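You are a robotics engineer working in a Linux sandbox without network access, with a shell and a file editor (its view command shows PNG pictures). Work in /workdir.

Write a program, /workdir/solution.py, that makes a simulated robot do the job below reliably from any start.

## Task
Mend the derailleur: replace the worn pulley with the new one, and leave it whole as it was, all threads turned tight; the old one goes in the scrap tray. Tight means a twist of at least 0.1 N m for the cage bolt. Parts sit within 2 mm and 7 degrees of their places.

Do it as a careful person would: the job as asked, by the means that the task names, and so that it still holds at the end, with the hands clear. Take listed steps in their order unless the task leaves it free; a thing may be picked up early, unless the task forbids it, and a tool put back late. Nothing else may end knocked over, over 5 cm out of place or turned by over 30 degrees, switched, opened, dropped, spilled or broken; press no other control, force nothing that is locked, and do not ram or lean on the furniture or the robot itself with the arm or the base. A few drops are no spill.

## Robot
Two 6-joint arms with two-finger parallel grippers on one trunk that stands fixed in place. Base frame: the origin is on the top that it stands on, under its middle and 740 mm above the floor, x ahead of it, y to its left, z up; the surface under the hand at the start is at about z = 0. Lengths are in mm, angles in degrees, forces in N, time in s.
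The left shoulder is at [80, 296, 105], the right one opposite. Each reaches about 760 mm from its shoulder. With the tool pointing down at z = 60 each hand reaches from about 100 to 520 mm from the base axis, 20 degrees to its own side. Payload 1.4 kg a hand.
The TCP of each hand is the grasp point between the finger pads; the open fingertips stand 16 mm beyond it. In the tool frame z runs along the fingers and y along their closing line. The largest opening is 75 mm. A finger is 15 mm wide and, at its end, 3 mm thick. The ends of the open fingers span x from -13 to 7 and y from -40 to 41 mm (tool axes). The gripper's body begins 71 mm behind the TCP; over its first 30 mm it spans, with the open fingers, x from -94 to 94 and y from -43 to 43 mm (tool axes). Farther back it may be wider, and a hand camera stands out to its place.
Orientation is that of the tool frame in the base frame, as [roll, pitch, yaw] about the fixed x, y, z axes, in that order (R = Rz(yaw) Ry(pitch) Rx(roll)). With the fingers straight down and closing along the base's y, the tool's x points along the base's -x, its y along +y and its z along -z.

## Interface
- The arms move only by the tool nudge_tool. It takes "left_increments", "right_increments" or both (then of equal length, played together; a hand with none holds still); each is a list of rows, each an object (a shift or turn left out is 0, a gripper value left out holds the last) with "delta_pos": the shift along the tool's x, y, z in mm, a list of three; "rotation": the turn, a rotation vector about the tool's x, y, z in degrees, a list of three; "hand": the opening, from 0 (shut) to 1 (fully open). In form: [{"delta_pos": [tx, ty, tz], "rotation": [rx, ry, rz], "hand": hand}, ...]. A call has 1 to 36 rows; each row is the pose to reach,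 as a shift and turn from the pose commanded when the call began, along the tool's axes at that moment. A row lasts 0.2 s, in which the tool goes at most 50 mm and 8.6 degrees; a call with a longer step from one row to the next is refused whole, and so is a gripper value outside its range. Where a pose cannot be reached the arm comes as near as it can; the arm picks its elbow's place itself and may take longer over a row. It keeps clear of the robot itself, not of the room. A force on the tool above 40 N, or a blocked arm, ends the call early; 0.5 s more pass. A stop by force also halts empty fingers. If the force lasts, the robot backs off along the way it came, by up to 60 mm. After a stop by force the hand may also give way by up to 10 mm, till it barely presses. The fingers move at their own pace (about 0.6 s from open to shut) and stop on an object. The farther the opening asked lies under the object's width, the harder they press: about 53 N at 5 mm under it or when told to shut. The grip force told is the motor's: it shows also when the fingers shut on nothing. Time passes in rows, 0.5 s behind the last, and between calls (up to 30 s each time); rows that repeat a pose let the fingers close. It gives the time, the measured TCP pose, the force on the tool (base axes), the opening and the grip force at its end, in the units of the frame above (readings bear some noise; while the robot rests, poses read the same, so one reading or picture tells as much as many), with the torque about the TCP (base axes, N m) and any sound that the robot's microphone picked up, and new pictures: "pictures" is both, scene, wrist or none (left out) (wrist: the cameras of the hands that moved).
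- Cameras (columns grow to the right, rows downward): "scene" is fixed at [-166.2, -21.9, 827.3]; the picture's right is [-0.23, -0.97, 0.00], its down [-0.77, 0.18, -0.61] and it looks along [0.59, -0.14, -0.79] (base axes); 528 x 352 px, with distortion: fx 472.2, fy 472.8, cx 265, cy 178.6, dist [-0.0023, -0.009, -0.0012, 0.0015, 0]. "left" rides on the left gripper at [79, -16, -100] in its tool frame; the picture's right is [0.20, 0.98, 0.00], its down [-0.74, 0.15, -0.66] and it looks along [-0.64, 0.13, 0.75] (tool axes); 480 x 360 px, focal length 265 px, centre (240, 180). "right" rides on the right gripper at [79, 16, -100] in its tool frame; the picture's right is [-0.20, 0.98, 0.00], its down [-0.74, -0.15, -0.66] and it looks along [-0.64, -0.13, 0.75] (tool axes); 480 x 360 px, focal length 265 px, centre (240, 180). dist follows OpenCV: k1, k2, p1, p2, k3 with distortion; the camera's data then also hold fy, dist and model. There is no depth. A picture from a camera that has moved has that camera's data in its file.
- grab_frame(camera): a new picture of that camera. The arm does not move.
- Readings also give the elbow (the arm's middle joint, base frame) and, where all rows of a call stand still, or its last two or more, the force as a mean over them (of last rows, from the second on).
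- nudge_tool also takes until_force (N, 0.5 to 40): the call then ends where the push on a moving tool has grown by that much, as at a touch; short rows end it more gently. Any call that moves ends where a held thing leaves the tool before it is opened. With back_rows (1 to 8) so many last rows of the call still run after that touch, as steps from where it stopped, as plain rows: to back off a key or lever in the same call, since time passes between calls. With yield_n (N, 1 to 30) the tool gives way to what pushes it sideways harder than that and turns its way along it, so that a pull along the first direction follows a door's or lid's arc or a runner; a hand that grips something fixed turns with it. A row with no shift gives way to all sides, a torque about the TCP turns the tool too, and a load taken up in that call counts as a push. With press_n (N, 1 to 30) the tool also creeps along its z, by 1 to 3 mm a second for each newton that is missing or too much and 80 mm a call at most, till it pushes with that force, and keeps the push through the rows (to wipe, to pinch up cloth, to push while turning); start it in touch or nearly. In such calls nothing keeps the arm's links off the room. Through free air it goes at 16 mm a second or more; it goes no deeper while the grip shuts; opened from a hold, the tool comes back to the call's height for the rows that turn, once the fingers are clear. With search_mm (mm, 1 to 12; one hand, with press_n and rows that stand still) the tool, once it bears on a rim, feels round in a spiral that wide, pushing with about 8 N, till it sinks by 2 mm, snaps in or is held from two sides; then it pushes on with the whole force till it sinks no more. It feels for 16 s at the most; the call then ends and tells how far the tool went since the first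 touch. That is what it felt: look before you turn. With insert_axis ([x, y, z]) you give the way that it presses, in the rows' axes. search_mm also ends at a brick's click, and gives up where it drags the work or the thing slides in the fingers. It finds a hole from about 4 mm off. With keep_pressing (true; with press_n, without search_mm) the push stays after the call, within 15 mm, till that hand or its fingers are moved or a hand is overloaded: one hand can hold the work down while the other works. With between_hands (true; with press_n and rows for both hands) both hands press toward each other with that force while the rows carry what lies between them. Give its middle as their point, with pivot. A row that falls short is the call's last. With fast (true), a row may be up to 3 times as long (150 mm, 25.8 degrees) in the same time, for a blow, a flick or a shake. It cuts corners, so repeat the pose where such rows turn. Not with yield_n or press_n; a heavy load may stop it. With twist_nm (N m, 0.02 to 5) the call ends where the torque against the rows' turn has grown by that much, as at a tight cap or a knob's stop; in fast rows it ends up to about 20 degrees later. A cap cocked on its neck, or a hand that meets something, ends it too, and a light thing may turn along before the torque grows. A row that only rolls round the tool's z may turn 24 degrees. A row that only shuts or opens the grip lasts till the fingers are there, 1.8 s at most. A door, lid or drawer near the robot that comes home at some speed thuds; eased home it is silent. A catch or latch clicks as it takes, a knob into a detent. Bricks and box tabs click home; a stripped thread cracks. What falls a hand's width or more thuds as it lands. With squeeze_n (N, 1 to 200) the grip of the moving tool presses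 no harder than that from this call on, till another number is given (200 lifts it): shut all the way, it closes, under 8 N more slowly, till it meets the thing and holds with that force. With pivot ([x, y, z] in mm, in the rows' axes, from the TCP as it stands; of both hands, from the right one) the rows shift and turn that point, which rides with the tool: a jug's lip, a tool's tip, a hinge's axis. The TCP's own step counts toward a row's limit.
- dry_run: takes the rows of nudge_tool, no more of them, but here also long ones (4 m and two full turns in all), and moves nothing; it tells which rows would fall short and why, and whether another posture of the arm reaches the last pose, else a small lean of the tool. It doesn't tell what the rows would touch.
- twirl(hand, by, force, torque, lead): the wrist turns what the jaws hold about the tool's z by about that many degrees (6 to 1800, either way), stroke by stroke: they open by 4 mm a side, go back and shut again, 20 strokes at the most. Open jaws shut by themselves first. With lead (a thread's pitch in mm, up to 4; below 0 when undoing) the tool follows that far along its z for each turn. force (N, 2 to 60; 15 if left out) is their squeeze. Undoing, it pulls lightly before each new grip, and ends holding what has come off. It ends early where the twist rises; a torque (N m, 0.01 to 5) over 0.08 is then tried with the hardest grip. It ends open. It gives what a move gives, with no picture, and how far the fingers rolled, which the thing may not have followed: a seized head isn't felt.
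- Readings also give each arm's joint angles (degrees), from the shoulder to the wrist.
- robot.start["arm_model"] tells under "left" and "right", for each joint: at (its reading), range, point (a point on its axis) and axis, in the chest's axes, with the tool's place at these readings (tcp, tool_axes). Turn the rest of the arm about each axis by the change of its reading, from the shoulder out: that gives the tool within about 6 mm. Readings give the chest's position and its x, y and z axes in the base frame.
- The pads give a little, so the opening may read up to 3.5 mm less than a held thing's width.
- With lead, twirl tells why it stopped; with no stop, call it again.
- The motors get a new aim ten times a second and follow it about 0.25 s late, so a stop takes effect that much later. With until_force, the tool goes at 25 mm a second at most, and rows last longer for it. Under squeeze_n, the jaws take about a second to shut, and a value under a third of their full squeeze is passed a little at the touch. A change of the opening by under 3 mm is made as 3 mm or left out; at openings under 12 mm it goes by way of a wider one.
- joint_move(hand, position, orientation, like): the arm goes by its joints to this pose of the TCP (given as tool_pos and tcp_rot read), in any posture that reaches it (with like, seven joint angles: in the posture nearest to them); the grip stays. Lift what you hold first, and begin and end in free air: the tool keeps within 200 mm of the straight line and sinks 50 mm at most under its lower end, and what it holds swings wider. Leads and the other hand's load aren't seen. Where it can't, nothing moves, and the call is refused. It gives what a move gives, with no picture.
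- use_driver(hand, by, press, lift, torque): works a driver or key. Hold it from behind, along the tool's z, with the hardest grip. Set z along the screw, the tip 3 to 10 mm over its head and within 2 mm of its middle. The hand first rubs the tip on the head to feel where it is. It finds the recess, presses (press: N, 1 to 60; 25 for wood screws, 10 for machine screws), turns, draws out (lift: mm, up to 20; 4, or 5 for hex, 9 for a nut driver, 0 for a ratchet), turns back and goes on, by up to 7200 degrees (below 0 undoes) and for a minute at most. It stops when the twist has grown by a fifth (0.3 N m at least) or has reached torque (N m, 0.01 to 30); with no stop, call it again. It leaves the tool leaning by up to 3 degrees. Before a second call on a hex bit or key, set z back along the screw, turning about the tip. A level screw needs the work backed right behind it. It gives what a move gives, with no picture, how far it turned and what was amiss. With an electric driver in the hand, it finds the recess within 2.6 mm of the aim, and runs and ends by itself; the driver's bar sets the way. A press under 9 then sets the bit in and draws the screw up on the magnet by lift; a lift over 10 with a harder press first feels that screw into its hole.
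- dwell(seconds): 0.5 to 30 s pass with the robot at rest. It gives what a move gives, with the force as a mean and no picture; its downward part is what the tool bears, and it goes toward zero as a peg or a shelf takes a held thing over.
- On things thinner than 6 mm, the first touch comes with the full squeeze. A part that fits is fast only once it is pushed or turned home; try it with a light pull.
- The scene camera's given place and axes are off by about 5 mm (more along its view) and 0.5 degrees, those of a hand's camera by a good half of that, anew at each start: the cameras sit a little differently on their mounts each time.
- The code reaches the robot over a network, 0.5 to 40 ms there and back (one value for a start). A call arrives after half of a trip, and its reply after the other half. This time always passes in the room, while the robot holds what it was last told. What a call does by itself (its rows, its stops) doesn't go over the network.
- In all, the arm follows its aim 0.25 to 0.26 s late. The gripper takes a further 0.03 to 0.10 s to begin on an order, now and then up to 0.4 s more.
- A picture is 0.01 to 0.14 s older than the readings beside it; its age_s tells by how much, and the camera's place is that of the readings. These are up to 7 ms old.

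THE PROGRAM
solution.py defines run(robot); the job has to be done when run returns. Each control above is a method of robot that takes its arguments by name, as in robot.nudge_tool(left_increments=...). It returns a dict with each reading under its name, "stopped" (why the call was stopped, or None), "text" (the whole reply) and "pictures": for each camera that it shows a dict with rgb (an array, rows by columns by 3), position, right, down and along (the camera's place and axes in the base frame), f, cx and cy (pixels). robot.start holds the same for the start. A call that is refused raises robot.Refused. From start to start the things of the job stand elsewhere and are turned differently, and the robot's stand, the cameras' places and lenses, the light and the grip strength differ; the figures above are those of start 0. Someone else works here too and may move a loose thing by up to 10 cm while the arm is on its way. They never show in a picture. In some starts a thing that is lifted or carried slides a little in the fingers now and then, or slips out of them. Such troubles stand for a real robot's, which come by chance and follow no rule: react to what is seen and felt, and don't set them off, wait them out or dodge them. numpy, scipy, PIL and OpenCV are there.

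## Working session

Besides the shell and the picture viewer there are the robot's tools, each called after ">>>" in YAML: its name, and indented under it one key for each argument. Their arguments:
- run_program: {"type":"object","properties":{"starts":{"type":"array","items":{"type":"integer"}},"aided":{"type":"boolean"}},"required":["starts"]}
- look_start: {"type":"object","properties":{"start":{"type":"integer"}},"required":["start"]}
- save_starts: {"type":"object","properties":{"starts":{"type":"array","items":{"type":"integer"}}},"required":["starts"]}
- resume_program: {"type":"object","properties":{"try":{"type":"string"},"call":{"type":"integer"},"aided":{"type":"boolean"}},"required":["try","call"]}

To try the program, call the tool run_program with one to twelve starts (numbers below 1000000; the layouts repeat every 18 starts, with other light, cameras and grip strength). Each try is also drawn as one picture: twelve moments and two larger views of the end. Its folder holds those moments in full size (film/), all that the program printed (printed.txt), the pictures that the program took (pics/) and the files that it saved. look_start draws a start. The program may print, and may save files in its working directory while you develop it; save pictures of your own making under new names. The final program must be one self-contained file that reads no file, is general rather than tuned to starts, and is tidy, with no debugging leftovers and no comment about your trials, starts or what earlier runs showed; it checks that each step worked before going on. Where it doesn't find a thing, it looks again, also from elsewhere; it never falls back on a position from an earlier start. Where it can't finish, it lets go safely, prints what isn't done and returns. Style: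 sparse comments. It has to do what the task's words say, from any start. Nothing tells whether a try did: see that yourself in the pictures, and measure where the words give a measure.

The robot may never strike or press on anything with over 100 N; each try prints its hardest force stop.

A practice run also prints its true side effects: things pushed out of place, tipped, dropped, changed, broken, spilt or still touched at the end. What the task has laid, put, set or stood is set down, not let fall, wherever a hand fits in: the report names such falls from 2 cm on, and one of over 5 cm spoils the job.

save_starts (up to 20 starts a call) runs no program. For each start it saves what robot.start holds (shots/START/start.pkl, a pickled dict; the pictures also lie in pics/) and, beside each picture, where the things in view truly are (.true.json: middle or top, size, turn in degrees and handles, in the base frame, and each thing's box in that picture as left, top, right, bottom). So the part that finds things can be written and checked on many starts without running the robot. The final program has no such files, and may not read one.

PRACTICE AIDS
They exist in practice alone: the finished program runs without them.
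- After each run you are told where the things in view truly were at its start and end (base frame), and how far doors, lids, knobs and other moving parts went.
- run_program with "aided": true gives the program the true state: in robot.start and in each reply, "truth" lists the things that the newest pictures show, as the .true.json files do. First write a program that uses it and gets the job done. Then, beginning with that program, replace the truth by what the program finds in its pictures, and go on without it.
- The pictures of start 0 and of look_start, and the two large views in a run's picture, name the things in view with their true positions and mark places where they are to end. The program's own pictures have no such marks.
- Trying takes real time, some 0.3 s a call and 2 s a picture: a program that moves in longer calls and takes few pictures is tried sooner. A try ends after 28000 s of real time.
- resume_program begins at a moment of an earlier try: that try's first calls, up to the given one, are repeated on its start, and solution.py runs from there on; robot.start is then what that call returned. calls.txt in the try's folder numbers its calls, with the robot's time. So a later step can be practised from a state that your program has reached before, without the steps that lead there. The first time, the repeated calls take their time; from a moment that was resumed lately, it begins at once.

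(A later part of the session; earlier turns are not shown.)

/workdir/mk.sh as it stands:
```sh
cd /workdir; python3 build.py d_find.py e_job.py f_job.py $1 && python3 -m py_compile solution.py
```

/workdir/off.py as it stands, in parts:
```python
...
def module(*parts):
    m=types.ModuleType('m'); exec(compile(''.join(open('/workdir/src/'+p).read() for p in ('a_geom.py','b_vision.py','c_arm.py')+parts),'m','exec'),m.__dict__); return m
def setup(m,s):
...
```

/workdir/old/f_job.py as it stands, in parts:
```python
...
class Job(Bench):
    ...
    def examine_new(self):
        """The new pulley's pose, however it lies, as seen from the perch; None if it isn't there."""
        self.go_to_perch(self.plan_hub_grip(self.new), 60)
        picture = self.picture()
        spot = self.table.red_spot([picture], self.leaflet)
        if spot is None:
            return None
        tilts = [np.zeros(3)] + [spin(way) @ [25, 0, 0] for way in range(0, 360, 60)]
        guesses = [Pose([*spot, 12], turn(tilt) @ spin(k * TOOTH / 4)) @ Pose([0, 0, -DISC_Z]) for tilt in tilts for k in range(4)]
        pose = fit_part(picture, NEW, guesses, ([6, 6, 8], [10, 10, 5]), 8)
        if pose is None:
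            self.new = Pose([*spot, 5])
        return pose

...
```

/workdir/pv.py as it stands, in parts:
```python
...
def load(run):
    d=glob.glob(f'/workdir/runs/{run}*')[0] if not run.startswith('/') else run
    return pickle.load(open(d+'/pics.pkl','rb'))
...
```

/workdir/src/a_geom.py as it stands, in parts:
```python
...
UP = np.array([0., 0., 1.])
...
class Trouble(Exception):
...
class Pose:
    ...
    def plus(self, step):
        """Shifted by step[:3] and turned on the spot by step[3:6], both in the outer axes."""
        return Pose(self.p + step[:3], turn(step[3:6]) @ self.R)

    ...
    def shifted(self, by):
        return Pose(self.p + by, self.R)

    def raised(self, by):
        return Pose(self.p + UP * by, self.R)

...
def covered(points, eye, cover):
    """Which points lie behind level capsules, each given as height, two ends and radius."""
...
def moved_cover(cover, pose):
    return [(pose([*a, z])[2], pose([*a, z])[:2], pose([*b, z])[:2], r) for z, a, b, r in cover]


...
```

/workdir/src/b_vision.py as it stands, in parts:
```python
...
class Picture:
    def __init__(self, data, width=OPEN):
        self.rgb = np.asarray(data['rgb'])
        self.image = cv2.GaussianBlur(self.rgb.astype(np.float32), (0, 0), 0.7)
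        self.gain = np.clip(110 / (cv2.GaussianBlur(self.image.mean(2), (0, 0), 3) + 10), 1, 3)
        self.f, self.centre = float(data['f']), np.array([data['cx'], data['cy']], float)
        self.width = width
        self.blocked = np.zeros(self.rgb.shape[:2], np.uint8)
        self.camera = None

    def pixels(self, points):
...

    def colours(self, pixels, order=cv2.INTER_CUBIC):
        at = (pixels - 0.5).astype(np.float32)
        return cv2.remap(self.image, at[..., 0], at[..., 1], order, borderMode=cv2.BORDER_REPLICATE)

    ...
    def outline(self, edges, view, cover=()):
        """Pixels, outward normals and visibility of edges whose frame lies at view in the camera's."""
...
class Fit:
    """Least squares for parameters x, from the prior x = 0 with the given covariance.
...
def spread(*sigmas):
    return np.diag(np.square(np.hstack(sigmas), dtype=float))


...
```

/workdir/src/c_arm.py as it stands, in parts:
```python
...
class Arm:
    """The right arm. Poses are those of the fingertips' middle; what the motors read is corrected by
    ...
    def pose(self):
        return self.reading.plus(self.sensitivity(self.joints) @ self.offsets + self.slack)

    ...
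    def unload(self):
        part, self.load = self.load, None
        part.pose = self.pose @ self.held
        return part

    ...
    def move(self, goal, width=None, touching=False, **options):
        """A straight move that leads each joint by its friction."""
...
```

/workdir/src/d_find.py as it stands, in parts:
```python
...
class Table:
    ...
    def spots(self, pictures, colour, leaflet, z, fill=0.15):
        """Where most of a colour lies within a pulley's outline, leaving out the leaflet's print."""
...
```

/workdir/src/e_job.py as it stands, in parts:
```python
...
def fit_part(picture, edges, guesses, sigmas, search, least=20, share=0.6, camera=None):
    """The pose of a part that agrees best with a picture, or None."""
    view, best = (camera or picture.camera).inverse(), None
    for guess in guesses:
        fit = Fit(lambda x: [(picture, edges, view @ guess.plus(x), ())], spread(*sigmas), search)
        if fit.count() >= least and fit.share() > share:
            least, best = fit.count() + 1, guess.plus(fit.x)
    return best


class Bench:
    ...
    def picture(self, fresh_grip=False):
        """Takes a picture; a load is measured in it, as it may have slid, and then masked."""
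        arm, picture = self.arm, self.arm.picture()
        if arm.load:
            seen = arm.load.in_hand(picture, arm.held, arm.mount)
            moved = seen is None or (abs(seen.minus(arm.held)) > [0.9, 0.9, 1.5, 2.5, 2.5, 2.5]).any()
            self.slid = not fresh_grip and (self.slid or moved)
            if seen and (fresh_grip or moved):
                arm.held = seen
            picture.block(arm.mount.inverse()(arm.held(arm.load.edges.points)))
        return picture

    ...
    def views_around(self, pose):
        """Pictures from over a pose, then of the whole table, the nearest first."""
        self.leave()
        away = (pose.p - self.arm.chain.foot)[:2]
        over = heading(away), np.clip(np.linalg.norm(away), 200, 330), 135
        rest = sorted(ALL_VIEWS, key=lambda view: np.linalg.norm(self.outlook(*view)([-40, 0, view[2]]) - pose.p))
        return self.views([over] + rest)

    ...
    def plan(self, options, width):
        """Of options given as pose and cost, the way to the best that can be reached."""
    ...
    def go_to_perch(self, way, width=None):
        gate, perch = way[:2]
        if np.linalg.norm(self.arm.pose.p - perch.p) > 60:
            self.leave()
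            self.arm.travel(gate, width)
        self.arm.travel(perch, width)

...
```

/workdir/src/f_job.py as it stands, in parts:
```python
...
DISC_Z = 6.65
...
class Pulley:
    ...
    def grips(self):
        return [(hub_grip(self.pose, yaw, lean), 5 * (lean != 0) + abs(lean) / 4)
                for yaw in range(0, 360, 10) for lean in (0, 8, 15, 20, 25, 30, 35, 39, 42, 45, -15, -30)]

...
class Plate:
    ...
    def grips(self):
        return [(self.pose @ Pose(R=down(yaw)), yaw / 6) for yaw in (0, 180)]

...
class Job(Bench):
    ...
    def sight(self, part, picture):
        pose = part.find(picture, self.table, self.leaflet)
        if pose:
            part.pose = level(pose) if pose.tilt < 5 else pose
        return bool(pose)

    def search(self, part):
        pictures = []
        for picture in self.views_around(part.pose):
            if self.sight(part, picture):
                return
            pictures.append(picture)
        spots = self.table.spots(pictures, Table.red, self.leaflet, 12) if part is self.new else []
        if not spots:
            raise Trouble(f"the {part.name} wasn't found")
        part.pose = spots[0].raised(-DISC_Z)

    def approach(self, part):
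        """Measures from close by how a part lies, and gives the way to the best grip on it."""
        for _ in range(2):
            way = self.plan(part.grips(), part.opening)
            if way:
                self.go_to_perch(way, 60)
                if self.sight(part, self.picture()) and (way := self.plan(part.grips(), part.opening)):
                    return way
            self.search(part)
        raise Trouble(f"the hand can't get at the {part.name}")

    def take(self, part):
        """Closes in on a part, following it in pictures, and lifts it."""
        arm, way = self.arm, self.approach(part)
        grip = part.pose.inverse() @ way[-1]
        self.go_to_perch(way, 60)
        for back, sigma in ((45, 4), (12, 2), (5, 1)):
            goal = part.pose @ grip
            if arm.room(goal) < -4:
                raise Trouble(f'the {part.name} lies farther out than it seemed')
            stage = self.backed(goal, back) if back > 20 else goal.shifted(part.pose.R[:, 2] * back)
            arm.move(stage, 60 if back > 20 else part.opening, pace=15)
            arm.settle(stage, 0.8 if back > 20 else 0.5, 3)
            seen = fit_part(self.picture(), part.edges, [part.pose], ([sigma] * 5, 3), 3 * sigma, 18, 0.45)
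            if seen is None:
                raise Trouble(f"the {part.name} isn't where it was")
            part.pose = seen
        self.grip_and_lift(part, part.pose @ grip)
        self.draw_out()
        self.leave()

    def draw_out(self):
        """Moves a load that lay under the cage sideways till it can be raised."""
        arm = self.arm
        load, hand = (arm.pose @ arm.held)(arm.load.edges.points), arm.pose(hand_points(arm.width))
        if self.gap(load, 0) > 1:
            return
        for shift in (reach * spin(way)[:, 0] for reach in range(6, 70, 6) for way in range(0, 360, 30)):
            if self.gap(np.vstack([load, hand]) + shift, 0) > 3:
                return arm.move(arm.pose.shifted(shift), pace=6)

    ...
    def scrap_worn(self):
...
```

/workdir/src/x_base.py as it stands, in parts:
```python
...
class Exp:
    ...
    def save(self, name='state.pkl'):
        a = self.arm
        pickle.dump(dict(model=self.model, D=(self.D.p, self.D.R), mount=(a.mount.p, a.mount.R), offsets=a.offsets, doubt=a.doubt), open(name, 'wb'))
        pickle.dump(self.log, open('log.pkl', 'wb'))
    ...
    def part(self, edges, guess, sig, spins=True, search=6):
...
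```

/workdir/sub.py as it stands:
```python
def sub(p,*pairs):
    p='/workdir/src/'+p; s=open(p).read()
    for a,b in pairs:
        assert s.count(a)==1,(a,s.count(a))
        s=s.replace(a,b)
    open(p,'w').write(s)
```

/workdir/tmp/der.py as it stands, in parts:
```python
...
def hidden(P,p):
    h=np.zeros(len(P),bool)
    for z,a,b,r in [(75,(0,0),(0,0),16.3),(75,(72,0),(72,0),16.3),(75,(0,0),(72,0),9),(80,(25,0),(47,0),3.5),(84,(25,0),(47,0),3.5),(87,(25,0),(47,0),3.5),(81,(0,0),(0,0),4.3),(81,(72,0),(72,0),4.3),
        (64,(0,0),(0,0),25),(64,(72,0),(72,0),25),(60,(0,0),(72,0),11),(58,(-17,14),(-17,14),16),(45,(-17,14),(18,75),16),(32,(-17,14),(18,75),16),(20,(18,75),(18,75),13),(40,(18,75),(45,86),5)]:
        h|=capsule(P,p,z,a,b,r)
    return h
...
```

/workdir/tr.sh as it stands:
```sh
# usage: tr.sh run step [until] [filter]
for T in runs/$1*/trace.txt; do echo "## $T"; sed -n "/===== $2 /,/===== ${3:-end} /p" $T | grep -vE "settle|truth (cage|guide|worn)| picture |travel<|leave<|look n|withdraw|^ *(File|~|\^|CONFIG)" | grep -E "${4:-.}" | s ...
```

>>> resume_program:
  try: "044_start54"
  call: 309
  aided: true

```text
start 54: the program ran to its end; ended at 543 s after 101 calls; force stops 0; side effects: none; picture: runs/055_start54/film.png
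truly, at the start (base frame, mm): guide pulley middle [341.0, -203.0, 67.0], turned -45.0 degrees; new pulley middle [472.0, -211.0, 5.0], turned -21.0 degrees; cage plate middle [366.0, -228.0, 80.0], turned -45.0 degrees; cage bolt middle [341.0, -202.0, 75.0], turned -45.0 degrees; cage bolt middle [392.0, -253.0, 75.0], turned -45.0 degrees; worn pulley middle [392.0, -254.0, 67.0], turned -45.0 degrees; scrap tray top [225.0, -30.0, 4.0], turned -45.0 degrees; derailleur parts board middle [539.0, -408.0, 26.0], turned -22.0 degrees; hex driver middle [619.0, -397.0, 84.0], turned -22.0 degrees; derailleur leaflet middle [624.0, -85.0, 133.0], turned -55.0 degrees; scrap tray middle [225.0, -30.0, 13.0], turned -45.0 degrees
truly, at the end (base frame, mm): guide pulley middle [341.0, -203.0, 67.0], turned -45.0 degrees; new pulley middle [396.0, -267.0, 5.0], turned -101.0 degrees; cage plate middle [307.0, -291.0, 7.0], turned -30.0 degrees; cage bolt middle [276.0, -272.0, 7.0], turned -94.0 degrees; cage bolt middle [338.0, -308.0, 7.0], turned -130.0 degrees; worn pulley middle [224.0, -27.0, 9.0], turned 14.0 degrees; scrap tray top [225.0, -30.0, 4.0], turned -45.0 degrees; scrap tray middle [225.0, -30.0, 13.0], turned -45.0 degrees; derailleur parts board middle [539.0, -408.0, 26.0], turned -22.0 degrees; derailleur leaflet middle [624.0, -85.0, 133.0], turned -55.0 degrees; hex driver middle [619.0, -397.0, 84.0], turned -22.0 degrees
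lay at (86, -6) 340 6.2
Setback: the hand can't get at the new pulley.
Setback: the hand can't get at the new pulley.
Setback: the hand can't get at the new pulley.
Setback: the hand can't get at the new pulley.
Setback: the hand can't get at the new pulley.
Setback: the hand can't get at the new pulley.
Setback: the hand can't get at the new pulley.
FAILED in fitting the new pulley call 409 Trouble('gave up')
```

```bash
cd /workdir && sh tr.sh 055 5 end "draw_out|PRINT|truth new|plan|shift<grip|leave<take" | cut -c1-150 | head -70
```

```text
## runs/055_start54/trace.txt
 plan [91.4 80. 12. ] axis [0. 0.] yaw 38.0
 truth new pulley [98.3 87. 5. ] -21.0 0
 plan [99.1 87.5 5.7] axis [0. 0.] yaw 60.5
332 404s shift<grip_and_lift<take<s5 1 [99.3 86.5 7.7 0. 0.2 60.4] F [-0.3, 0.1, 1.0] w 36.4 g 0.1 
334 409s shift<grip_and_lift<take<s5 11 [99.6 85.6 24.6 -0.5 0.3 60. ] F [-0.5, -1.2, 0.7] w 22.1 g 36.7 
 truth new pulley [99. 86.3 22. ] -21.0 0
PRINT lay at (86, -6) 340 6.2
 plan [85.7 -5.4 6.1] axis [-0. -0.7] yaw -19.8
 truth new pulley [84.1 -6.4 5. ] -101.0 0
 plan [84.5 -6.7 6.5] axis [0. 0.] yaw -31.0
PRINT Setback: the hand can't get at the new pulley.
 plan [84.4 -6.9 7.1] axis [0. 0.] yaw -31.1
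 plan [84.5 -6.6 6.3] axis [0. 0.] yaw -31.1
PRINT Setback: the hand can't get at the new pulley.
 plan [84. -7. 7.6] axis [0. 0.] yaw -30.9
 plan [84.5 -6.8 6.8] axis [0. 0.] yaw -31.1
PRINT Setback: the hand can't get at the new pulley.
 plan [84.5 -6.8 6.6] axis [0. 0.] yaw -31.0
 plan [84.4 -6.8 6.9] axis [0. 0.] yaw -31.1
PRINT Setback: the hand can't get at the new pulley.
 plan [84.1 -7. 7.3] axis [0. 0.] yaw -31.1
 plan [84.2 -6.9 7. ] axis [0. 0.] yaw -31.0
PRINT Setback: the hand can't get at the new pulley.
 plan [83.9 -7.1 8. ] axis [0. 0.] yaw -31.0
 plan [84.2 -6.9 6.8] axis [0. 0.] yaw -31.0
PRINT Setback: the hand can't get at the new pulley.
 plan [83.9 -7.3 8.4] axis [0. 0.] yaw -31.0
 plan [84.2 -6.9 7.5] axis [0. 0.] yaw -31.0
PRINT Setback: the hand can't get at the new pulley.
PRINT FAILED in fitting the new pulley call 409 Trouble('gave up')
```

```bash
cd /workdir && sed -n '/lay at/,/Setback/p' runs/055_start54/trace.txt | grep -E "picture|fit_part|spots" | sed 's/  */ /g' | cut -c1-130; python3 - <<'E'
import pickle,numpy as np,cv2
from PIL import Image
S=pickle.load(open('runs/055_start54/pics.pkl','rb'))
ims=[e for e in S['pics'] if e['call']>340][:4]
Image.fromarray(np.hstack([cv2.putText(np.ascontiguousarray(e['rgb'][:260,60:420]),str(e['call']),(4,16),0,0.55,(255,255,0),2) for e in ims])).save('tmp/m.png')
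E
```

```text
349 picture 5 picture<approach<take<s5
 spots [84.3 0.3 12. ] [81.3 3. 12. ] [87. 3.3 12. ]
 spots [67.4 -0.6 70. ] [64.4 2.1 70. ] [61.4 4.8 70. ]
 fit_part n 34 0.61 new None
351 picture 6 picture<look<views<search<approach<take
 spots [ 84.9 -11. 12. ]
 spots [ 65.9 -26.2 70. ] [ 62.9 -23.5 70. ] [ 68.6 -23.2 70. ]
 fit_part n 42 0.75 new [84.5 -6.7 -0.2] axis [ 0.4 -0.1] yaw 59.0
353 picture 7 picture<approach<take<s5
 spots [84.3 0.3 12. ] [87. 3.3 12. ]
 spots [70. 2.4 70. ] [67.1 5.1 70. ] [64.1 7.7 70. ]
 fit_part n 25 0.45 new None
355 picture 8 picture<look<views<search<approach<take
 spots [ 84.9 -11. 12. ]
 spots [ 68.9 -28.8 70. ] [ 65.9 -26.2 70. ] [ 62.9 -23.5 70. ]
 fit_part n 42 0.75 new [84.4 -6.9 0.5] axis [-0.4 0. ] yaw 58.9
```

View /workdir/tmp/m.png

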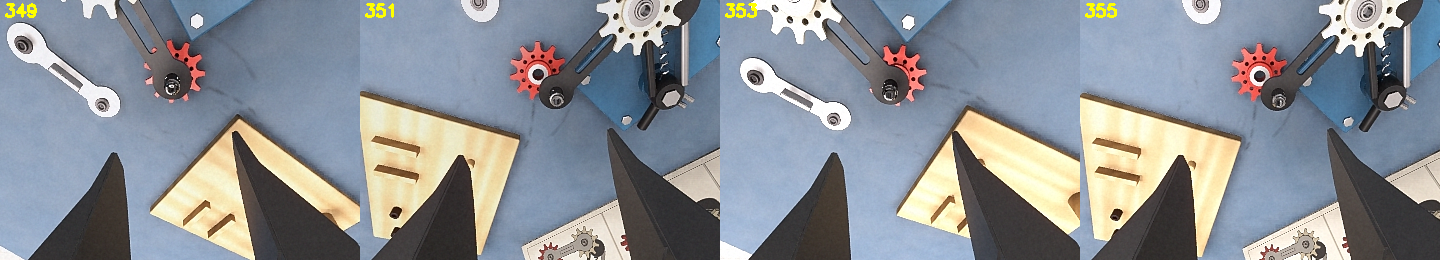

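```bash
cd /workdir && python3 - <<'E'
from sub import sub
sub('b_vision.py',("        self.camera = None\n","        self.camera, self.cover = None, []\n"))
sub('e_job.py',('''        fit = Fit(lambda x: [(picture, edges, view @ guess.plus(x), ())], spread(*sigmas), search)
''','''        shown = edges if camera else edges[~covered(guess(edges.points), picture.camera.p, picture.cover)]
        if len(shown.points) < least:
            continue
        fit = Fit(lambda x: [(picture, shown, view @ guess.plus(x), ())], spread(*sigmas), search)
'''),('''        arm, picture = self.arm, self.arm.picture()
''','''        arm, picture = self.arm, self.arm.picture()
        if self.frame:
            picture.cover = moved_cover(self.outline()[1], self.frame)
'''))
sub('f_job.py',('''    def search(self, part):
        pictures = []
        for picture in self.views_around(part.pose):
            if self.sight(part, picture):
                return
''','''    def search(self, part):
        """Tells whether the part was measured, rather than only glimpsed by its colour."""
        pictures = []
        for picture in self.views_around(part.pose):
            if self.sight(part, picture):
                return True
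'''),('''        part.pose = spots[0].raised(-DISC_Z)

    def approach''','''        part.pose = spots[0].raised(-DISC_Z)
        return False

    def approach'''),('''        for _ in range(2):
            way = self.plan(part.grips(), part.opening)
            if way:
                self.go_to_perch(way, 60)
                if self.sight(part, self.picture()) and (way := self.plan(part.grips(), part.opening)):
                    return way
            self.search(part)
''','''        measured = False
        for _ in range(2):
            way = self.plan(part.grips(), part.opening)
            if way:
                self.go_to_perch(way, 60)
                measured |= self.sight(part, self.picture())
                if measured and (way := self.plan(part.grips(), part.opening)):
                    return way
            measured = self.search(part)
'''))
E
sh mk.sh z_dev.py
```

```text
(no output)
```

>>> resume_program:
  try: "044_start54"
  call: 309
  aided: true

```text
start 54: the program ran to its end; ended at 566 s after 174 calls; force stops 0; side effects: none; picture: runs/056_start54/film.png
truly, at the start (base frame, mm): guide pulley middle [341.0, -203.0, 67.0], turned -45.0 degrees; new pulley middle [472.0, -211.0, 5.0], turned -21.0 degrees; cage plate middle [366.0, -228.0, 80.0], turned -45.0 degrees; cage bolt middle [341.0, -202.0, 75.0], turned -45.0 degrees; cage bolt middle [392.0, -253.0, 75.0], turned -45.0 degrees; worn pulley middle [392.0, -254.0, 67.0], turned -45.0 degrees; scrap tray top [225.0, -30.0, 4.0], turned -45.0 degrees; derailleur parts board middle [539.0, -408.0, 26.0], turned -22.0 degrees; hex driver middle [619.0, -397.0, 84.0], turned -22.0 degrees; derailleur leaflet middle [624.0, -85.0, 133.0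], turned -55.0 degrees; scrap tray middle [225.0, -30.0, 13.0], turned -45.0 degrees
truly, at the end (base frame, mm): guide pulley middle [341.0, -203.0, 67.0], turned -45.0 degrees; new pulley middle [364.0, -266.0, 5.0], turned -128.0 degrees; cage plate middle [307.0, -291.0, 7.0], turned -30.0 degrees; cage bolt middle [276.0, -272.0, 7.0], turned -94.0 degrees; cage bolt middle [338.0, -308.0, 7.0], turned -130.0 degrees; worn pulley middle [224.0, -27.0, 9.0], turned 14.0 degrees; scrap tray top [225.0, -30.0, 4.0], turned -45.0 degrees; scrap tray middle [225.0, -30.0, 13.0], turned -45.0 degrees; derailleur parts board middle [539.0, -408.0, 26.0], turned -22.0 degrees; derailleur leaflet middle [624.0, -85.0, 133.0], turned -55.0 degrees; hex driver middle [619.0, -397.0, 84.0], turned -22.0 degrees
lay at (86, -6) 340 6.2
lay at (62, -28) 300 -0.2
Setback: the new pulley isn't where it was.
Setback: the new pulley isn't where it was.
Setback: the new pulley isn't where it was.
Setback: the new pulley isn't where it was.
Setback: the new pulley isn't where it was.
Setback: the new pulley isn't where it was.
Setback: the new pulley isn't where it was.
FAILED in fitting the new pulley call 480 Trouble('gave up')
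```

```bash
cd /workdir && sh tr.sh 056 5 end "draw_out|PRINT|truth new|plan|fit_part|leave<take" | sed 's/ w .*//' | cut -c1-130 | head -70
```

```text
## runs/056_start54/trace.txt
 plan [91.4 80. 12. ] axis [0. 0.] yaw 38.0
 truth new pulley [98.3 87. 5. ] -21.0 0
 fit_part n 51 1.0 new [99.1 86.7 -0.9] axis [0.4 0.2] yaw 40.4
 plan [99.1 86.7 5.8] axis [0. 0.] yaw 60.4
 fit_part n 51 1.0 new [98.4 86.8 0.4] axis [0.3 0.2] yaw 40.4
 fit_part n 45 1.0 new [99.4 86.5 0.6] axis [0.6 0.1] yaw 40.3
 fit_part n 44 1.0 new [98.4 86.9 -0.4] axis [0.3 0.2] yaw 40.5
 truth new pulley [98.3 87. 21. ] -20.0 1
 fit_part n 40 1.0 new in hand [-0.6 0. 7.3] axis [-0.4 -0.3] -160.3
PRINT lay at (86, -6) 340 6.2
 plan [86.4 -4.8 6.1] axis [0.1 -0.6] yaw -19.8
 truth new pulley [85.6 -6.4 5. ] -101.0 0
 fit_part n 27 0.73 new [85.9 -6.7 -1. ] axis [0.4 0.7] yaw 58.4
 plan [85.9 -6.7 5.6] axis [0. 0.] yaw -31.6
 fit_part n 25 0.96 new [85.7 -6. 0.4] axis [0.5 0.2] yaw 58.1
 fit_part n 30 0.91 new [86.5 -6.1 -0.1] axis [0.3 0.2] yaw 58.4
 fit_part n 31 0.91 new [87. -6.7 -0.4] axis [0.3 -0.1] yaw 58.2
 truth new pulley [84.1 -7.8 19. ] -99.0 0
 fit_part n 16 0.47 new None
 fit_part n 16 0.47 new None
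375 458s move<draw_out<take<s5 6 [92.4 -37.9 20. -0.6 1.1 -32. ] F [0.5, 0.4, 0.4]
PRINT lay at (62, -28) 300 -0.2
 plan [61.5 -27.7 8.1] axis [5. -14.] yaw -70.3
 truth new pulley [60.8 -28.3 5. ] -128.0 0
 fit_part n 54 0.84 new [62.5 -27.8 7.6] axis [-0.2 -0.4] yaw 63.9
 plan [62.5 -27.8 14.3] axis [0. 0.] yaw -66.1
 fit_part n 21 0.88 new [61.5 -27.4 2. ] axis [-1.5 -1.9] yaw 64.4
 fit_part n 11 1.0 new None
PRINT Setback: the new pulley isn't where it was.
 plan [61.3 -27.7 8.6] axis [-1.5 -1.9] yaw -65.5
 fit_part n 35 0.95 new [61.4 -28.7 2.9] axis [-1.2 0.2] yaw 64.3
 plan [61.4 -28.7 9.5] axis [0. 0.] yaw -65.7
 fit_part n 19 0.86 new [61.6 -28.4 0.5] axis [-1.3 -0.9] yaw 64.3
 fit_part n 7 0.88 new None
PRINT Setback: the new pulley isn't where it was.
 plan [61.5 -28.5 7.2] axis [-1.3 -0.9] yaw -65.7
 fit_part n 33 0.87 new [60.9 -27.9 3. ] axis [-0.9 -1.2] yaw 64.3
 plan [60.9 -27.9 9.6] axis [0. 0.] yaw -65.7
 fit_part n 18 0.86 new [61.4 -28.2 -0.3] axis [-0.3 0.3] yaw 64.4
 fit_part n 7 0.88 new None
PRINT Setback: the new pulley isn't where it was.
 plan [61.3 -28.2 6.4] axis [-0.3 0.3] yaw -65.6
 fit_part n 31 0.86 new [61.4 -28.6 1.1] axis [-1.6 -1.2] yaw 64.2
 plan [61.4 -28.6 7.7] axis [0. 0.] yaw -65.8
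 fit_part n 18 0.86 new [61.7 -28.4 -0.3] axis [0.1 0.1] yaw 64.3
 fit_part n 6 0.75 new None
PRINT Setback: the new pulley isn't where it was.
 plan [61.8 -28.4 6.4] axis [0.1 0.1] yaw -65.7
 fit_part n 31 0.76 new [61.3 -28. 2.5] axis [-0.8 -2.4] yaw 64.4
 plan [61.3 -28. 9.1] axis [0. 0.] yaw -65.6
 fit_part n 18 0.86 new [61.6 -28.5 0. ] axis [-0.5 0.3] yaw 64.4
 fit_part n 7 0.88 new None
PRINT Setback: the new pulley isn't where it was.
 plan [61.6 -28.5 6.7] axis [-0.5 0.3] yaw -65.6
 fit_part n 30 0.81 new [61.3 -28.2 2.9] axis [-1.8 -1.1] yaw 64.2
 plan [61.3 -28.2 9.5] axis [0. 0.] yaw -65.8
 fit_part n 18 0.86 new [61.7 -28.4 0.8] axis [-1.3 -0.7] yaw 64.3
 fit_part new None
PRINT Setback: the new pulley isn't where it was.
 plan [61.6 -28.5 7.4] axis [-1.3 -0.7] yaw -65.7
 fit_part n 32 0.84 new [62.2 -29.1 1.6] axis [-2.1 0.1] yaw 64.5
 plan [62.2 -29.1 8.2] axis [0. 0.] yaw -65.5
 fit_part n 18 0.86 new [61.8 -28.7 0.7] axis [-0.8 -0.8] yaw 64.2
 fit_part n 9 1.0 new None
PRINT Setback: the new pulley isn't where it was.
PRINT FAILED in fitting the new pulley call 480 Trouble('gave up')
```

```bash
cd /workdir && python3 - <<'E'
from sub import sub
sub('b_vision.py',('''    def colours(self, pixels, order''','''    def hidden(self, points):
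        return covered(points, self.camera.p, self.cover)

    def colours(self, pixels, order'''))
sub('e_job.py',("edges[~covered(guess(edges.points), picture.camera.p, picture.cover)]","edges[~picture.hidden(guess(edges.points))]"))
sub('f_job.py',('''            seen = fit_part(self.picture(), part.edges, [part.pose], ([sigma] * 5, 3), 3 * sigma, 18, 0.45)
            if seen is None:
                raise Trouble(f"the {part.name} isn't where it was")
            part.pose = seen
''','''            picture = self.picture()
            seen = fit_part(picture, part.edges, [part.pose], ([sigma] * 5, 3), 3 * sigma, 18, 0.45)
            if seen is None and picture.hidden(part.pose(part.edges.points)).mean() < 0.3:
                raise Trouble(f"the {part.name} isn't where it was")
            part.pose = seen or part.pose
'''))
E
sh mk.sh z_dev.py
```

```text
(no output)
```

>>> resume_program:
  try: "044_start54"
  call: 309
  aided: true

```text
start 54: the program ran to its end; ended at 578 s after 174 calls; force stops 0; side effects: none; picture: runs/057_start54/film.png
truly, at the start (base frame, mm): guide pulley middle [341.0, -203.0, 67.0], turned -45.0 degrees; new pulley middle [472.0, -211.0, 5.0], turned -21.0 degrees; cage plate middle [366.0, -228.0, 80.0], turned -45.0 degrees; cage bolt middle [341.0, -202.0, 75.0], turned -45.0 degrees; cage bolt middle [392.0, -253.0, 75.0], turned -45.0 degrees; worn pulley middle [392.0, -254.0, 67.0], turned -45.0 degrees; scrap tray top [225.0, -30.0, 4.0], turned -45.0 degrees; derailleur parts board middle [539.0, -408.0, 26.0], turned -22.0 degrees; hex driver middle [619.0, -397.0, 84.0], turned -22.0 degrees; derailleur leaflet middle [624.0, -85.0, 133.0], turned -55.0 degrees; scrap tray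 middle [225.0, -30.0, 13.0], turned -45.0 degrees
truly, at the end (base frame, mm): guide pulley middle [341.0, -203.0, 67.0], turned -45.0 degrees; new pulley middle [392.0, -253.0, 67.0], turned -7.0 degrees; cage plate middle [307.0, -291.0, 7.0], turned -30.0 degrees; cage bolt middle [276.0, -272.0, 7.0], turned -94.0 degrees; cage bolt middle [342.0, -306.0, 6.0], turned -123.0 degrees; worn pulley middle [224.0, -27.0, 9.0], turned 14.0 degrees; scrap tray top [225.0, -30.0, 4.0], turned -45.0 degrees; scrap tray middle [225.0, -30.0, 13.0], turned -45.0 degrees; derailleur parts board middle [539.0, -408.0, 26.0], turned -22.0 degrees; derailleur leaflet middle [624.0, -85.0, 133.0], turned -55.0 degrees; hex driver middle [619.0, -397.0, 84.0], turned -22.0 degrees
lay at (86, -6) 340 6.2
lay at (62, -28) 300 -0.2
lay at (88, 18) 50 11.6
ran through
```

```bash
cd /workdir && sh tr.sh 057 5 end "draw_out|PRINT|truth new|plan|fit_part|leave<take" | sed 's/ w .*//' | cut -c1-130 | tail -n +17 | head -50
```

```text
 fit_part n 20 0.95 new [85.2 -6.1 0.4] axis [1.2 0.4] yaw 57.3
 fit_part n 25 0.93 new [84.9 -5.7 -0.3] axis [0.9 0.3] yaw 57.7
 truth new pulley [83.4 -5.7 20. ] -102.0 1
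 fit_part n 16 0.42 new None
 fit_part n 18 0.45 new None
373 456s move<draw_out<take<s5 6 [107.4 -24.7 21.6 -0.7 1.2 -22.7] F [-0.8, 0.7, -0.6]
PRINT lay at (62, -28) 300 -0.2
 plan [62.3 -28.8 7.7] axis [5.1 -14.1] yaw -69.8
 truth new pulley [60.1 -30.4 5. ] -139.0 0
 fit_part n 54 0.82 new [62. -29.4 6.8] axis [0.1 -1.9] yaw 53.5
 plan [62. -29.4 13.4] axis [0. 0.] yaw -66.5
 fit_part n 21 0.88 new [60.9 -29.9 0.4] axis [-0.7 -1.1] yaw 53.6
 fit_part n 12 1.0 new None
 fit_part new None
 truth new pulley [56.6 -31.1 21. ] -132.0 0
 fit_part n 7 0.21 new None
 fit_part n 19 0.54 new None
408 498s move<draw_out<take<s5 3 [54.7 -44. 22.8 0.5 -0.1 -66.5] F [1.7, 0.8, 0.7]
PRINT lay at (88, 18) 50 11.6
 plan [87.9 18.3 10.6] axis [-0.2 -0.3] yaw 49.9
 truth new pulley [87.7 18.4 7. ] -16.0 9
 fit_part n 27 0.79 new [87.5 18.8 -0.9] axis [8.8 0.8] yaw 45.3
 plan [88.6 18.8 5.6] axis [8.8 0.8] yaw 45.3
 fit_part n 26 0.74 new [86.1 17.5 2.2] axis [8.6 1.2] yaw 45.0
 fit_part n 10 0.56 new None
 fit_part n 5 0.42 new None
 truth new pulley [88.4 19.1 24. ] -23.0 9
 fit_part n 20 0.56 new None
 fit_part n 20 0.56 new in hand [-0.5 -0. 7.7] axis [-0.9 -0.5] -173.6
447 544s move<draw_out<take<fit_new<s5 4 [101.9 32. 25.6 -1.1 8.3 44.9] F [-0.2, 0.6, -0.5]
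 truth new pulley [72.1 0. 102. ] -7.0 1
 fit_part n 35 1.0 new in hand [-0.5 0. 7.8] axis [-0.8 -0.2] -173.4
 truth new pulley [70.7 0. 87. ] -7.0 1
 fit_part n 35 1.0 new in hand [-0.5 0.1 7.7] axis [-0.8 -0.3] -173.5
 truth new pulley [72.1 1.4 86. ] -7.0 1
 fit_part n 35 1.0 new in hand [-0.5 0.1 7.7] axis [-0.7 -0.3] -173.5
 truth new pulley [71.4 0.7 67. ] -7.0 0
 fit_part n 51 1.0 new [71.9 0.3 61.1] axis [0.4 0.5] yaw 54.0
PRINT ran through
```

```bash
cd /workdir && grep -nE "truth cage (bolt|plate)" runs/057_start54/trace.txt | sed 's/  */ /g'; awk '$1>=394 && $1<=420 && $2 ~ /s$/' runs/057_start54/trace.txt | sed 's/  */ /g; s/\[ /[/g; s/Mz [-0-9.]* //; s/ g .*//' | cut -c1-140
```

```text
9: truth cage plate [ 38.2 -86.3 7. ] -30.0 0
10: truth cage bolt [ 2.8 -94.8 7. ] -94.0 0
11: truth cage bolt [ 72.1 -76.4 7. ] -130.0 0
110: truth cage bolt [ 73.5 -72.1 6. ] -123.0 39
394 485s move<settle<take<s5 1 [61.6 -30.1 19.4 1.2 -0.9 -66.2] F [0.1, 0.1, 0.7] w 35.7
396 486s move<take<s5 1 [59.3 -31.3 10.8 0.9 -0.8 -66.2] F [0.8, 0.4, 0.8] w 35.7
397 487s move<settle<take<s5 1 [61.8 -29.3 12.2 1. -0.7 -66.6] F [-0.2, 0.9, -0.8] w 35.7
398 487s move<settle<take<s5 1 [60.8 -30.1 11.9 0.9 -0.6 -66.4] F [0.7, -1.0, 0.3] w 35.7
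400 488s move<settle<grip_and_lift<take<s5 1 [60.9 -31.3 10. 0.8 -0.7 -66.6] F [0.0, 0.0, -0.2] w 35.7
401 489s move<settle<grip_and_lift<take<s5 1 [59.8 -30.4 9.6 1.2 -0.7 -66.4] F [-1.8, -0.5, -0.3] w 35.7
402 490s move<settle<grip_and_lift<take<s5 1 [61.7 -29.8 10.6 1.2 -0.9 -66.5] F [-0.5, 0.2, 0.2] w 35.7
403 491s move<grip_and_lift<take<s5 6 [60.7 -29.8 6.5 1.2 -1. -66.5] F [0.0, -0.7, 6.0] w 35.7
404 492s shift<grip_and_lift<take<s5 1 [60.5 -29.8 6.7 1.2 -1. -66.5] F [0.6, 1.0, 2.6] w 35.7
405 494s fingers<grip_and_lift<take<s5 3 [59.7 -29.7 6.7 1.1 -0.7 -66.4] F [-0.8, 0.0, 2.4] w 21.1
406 496s shift<grip_and_lift<take<s5 12 [57.3 -31.5 23. 0.5 -0.1 -66.4] F [0.4, 0.1, -1.1] w 21.1
408 498s move<draw_out<take<s5 3 [54.7 -44. 22.8 0.5 -0.1 -66.5] F [1.7, 0.8, 0.7] w 21.1
409 499s move<leave<take<s5 4 [54.4 -42.6 69.1 0.7 -0.3 -66.4] F [0.5, 0.2, -0.5] w 21.1
410 500s move<leave<take<s5 4 [54.5 -44.4 108.9 0.7 -0.2 -66.4] F [-1.8, 0.2, -0.7] w 21.1
411 504s travel<s5 16 [105. 32.1 113.3 0.6 -0.5 42.1] F [-1.5, -0.4, -1.1] w 21.1
412 507s move<s5 10 [109.4 38.1 20.9 -0.2 0.4 50.7] F [-3.6, -1.0, -0.6] w 21.1
413 509s move<s5 6 [88.3 17.8 22.5 -0.1 0.1 50.3] F [2.8, 0.3, -0.6] w 21.1
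414 512s move<s5 12 [87.9 18.3 10.6 0.3 -0.2 49.9] F [1.4, 1.0, 7.1] w 20.7
415 513s fingers<release<s5 3 [91.4 15.6 10.8 -0.3 -1.2 49.6] F [1.1, -1.1, 5.7] w 35.7
416 514s shift<s5 5 [89.9 16. 15.7 -0.5 -0.7 49.6] F [-0.6, 0.7, 0.5] w 36.0
417 517s move<s5 7 [108.9 41.9 26. 0.1 0.1 49.7] F [-4.0, -0.4, -1.2] w 36.0
418 518s move<leave<s5 4 [109.5 41.9 70.1 -0.1 0.3 49.7] F [0.3, 0.4, -0.4] w 36.0
419 519s move<leave<s5 4 [105.9 36.6 110.7 3.7 -2. 49.6] F [2.6, 0.3, 0.8] w 36.0
420 521s travel<leave<s5 4 [56.6 -29.5 123.7 0.3 0.2 49.8] F [2.0, -0.4, 1.1] w 36.0
```

```bash
cd /workdir && sed -n '100,112p' runs/057_start54/trace.txt | sed 's/  */ /g; s/\[ /[/g; s/Mz [-0-9.]* //; s/ g .*//' | cut -c1-130; python3 - <<'E'
import pickle,numpy as np,cv2
from PIL import Image
S=pickle.load(open('runs/057_start54/pics.pkl','rb'))
ims=[e for e in S['pics'] if 370<e['call']<425]
ims=[ims[0],ims[1],ims[2],ims[-1]]
Image.fromarray(np.hstack([cv2.putText(np.ascontiguousarray(e['rgb'][:260,40:400]),str(e['call']),(4,16),0,0.55,(255,255,0),2) for e in ims])).save('tmp/m.png')
E
```

```text
379 468s move<s5 12 [62.2 -28.6 6.1 0. -0. -59.8] F [0.1, -1.8, 4.5] w 22.1
380 470s fingers<release<s5 3 [63. -27.4 6.3 0.1 -0.2 -59.9] F [0.2, 0.2, 4.9] w 36.0
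381 471s shift<s5 5 [59.6 -29.2 13.2 -0.6 0.5 -59.8] F [-0.2, 0.2, -0.5] w 36.0
382 474s move<s5 9 [61.4 -69.9 24. -0.2 0.1 -59.8] F [1.7, 0.2, 0.7] w 36.0
383 475s move<leave<s5 4 [63. -70.1 71.5 0.2 -0.3 -59.9] F [0.7, -0.2, -0.7] w 36.0
384 476s move<leave<s5 4 [63.3 -70.1 110.1 -0.2 0.1 -59.7] F [-1.4, 0.5, -0.7] w 36.0
 plan [62.3 -28.8 7.7] axis [5.1 -14.1] yaw -69.8
385 478s travel<approach<take<s5 3 [71.7 -57.2 116.6 13.8 5.5 -69.7] F [0.2, 1.2, 0.3] w 59.8
386 picture 10 picture<approach<take<s5
 truth new pulley [60.1 -30.4 5. ] -139.0 0
 truth cage bolt [73.5 -72.1 6. ] -123.0 39
 spots [60.5 -32.1 12. ]
 spots [60.5 -32.1 70. ] [57.6 -29.4 70. ] [63.2 -29.1 70. ]
```

View /workdir/tmp/m.png

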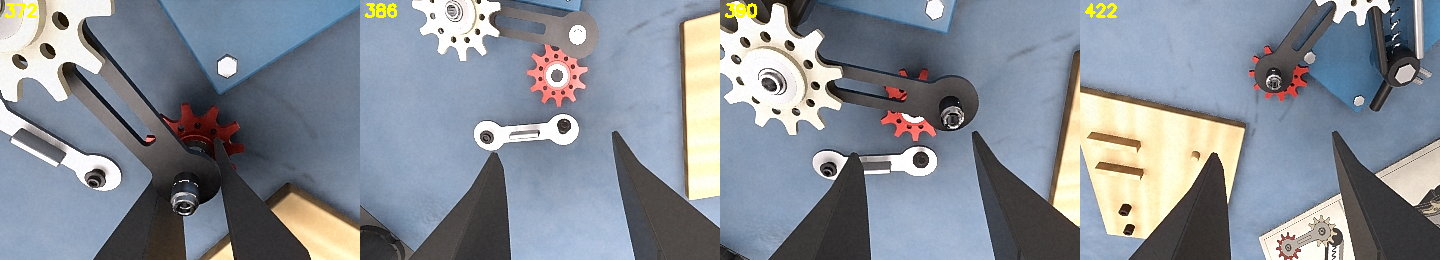

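```bash
cd /workdir && python3 - <<'E'
from sub import sub
sub('f_job.py',("return arm.move(arm.pose.shifted(shift), pace=6)","return arm.move(arm.pose.shifted(shift + 8 * UP), pace=6)"))
E
cat > config.py <<'E'
import numpy as np
last=6
def arm_drop(job,g):
    S=g['STATE']; Arm=g['Arm']
    if 'rng' in S: return
    g['TRIES']=11
    rng=S['rng']=np.random.default_rng(int(abs(job.arm.robot.start['pictures']['right']['rgb'].astype(int).sum())))
    S['todo']={'worn pulley':list(rng.uniform(6,42,2)),'new pulley':list(rng.uniform(8,50,3))}
    play=Arm.play
    def play2(self,aims,widths=None,touching=False,**o):
        todo=S['todo'].get(self.load.name) if self.load else None
        if todo and widths is None:
            if len(aims)>=todo[0]:
                n=int(max(0,todo.pop(0)))+1
                part=self.load; self.load=None
                rows=(aims+aims[-1:]*2)[:n+2]
                play(self,rows,[None]*(len(rows)-3)+[27]*3,True)
                play(self,[self.aim]*3,0,True)
                g['print']('DROP',part.name,g['where']()[:3])
                self.load=part
                if self.width>12: return
                raise g['Trouble'](f'{self.unload().name[:4]} fell')
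            todo[0]-=len(aims)
        play(self,aims,widths,touching,**o)
    Arm.play=play2
def s4(job,g): arm_drop(job,g); job.scrap_worn()
instead={4:s4}
E
sh mk.sh z_dev.py
```

```text
(no output)
```

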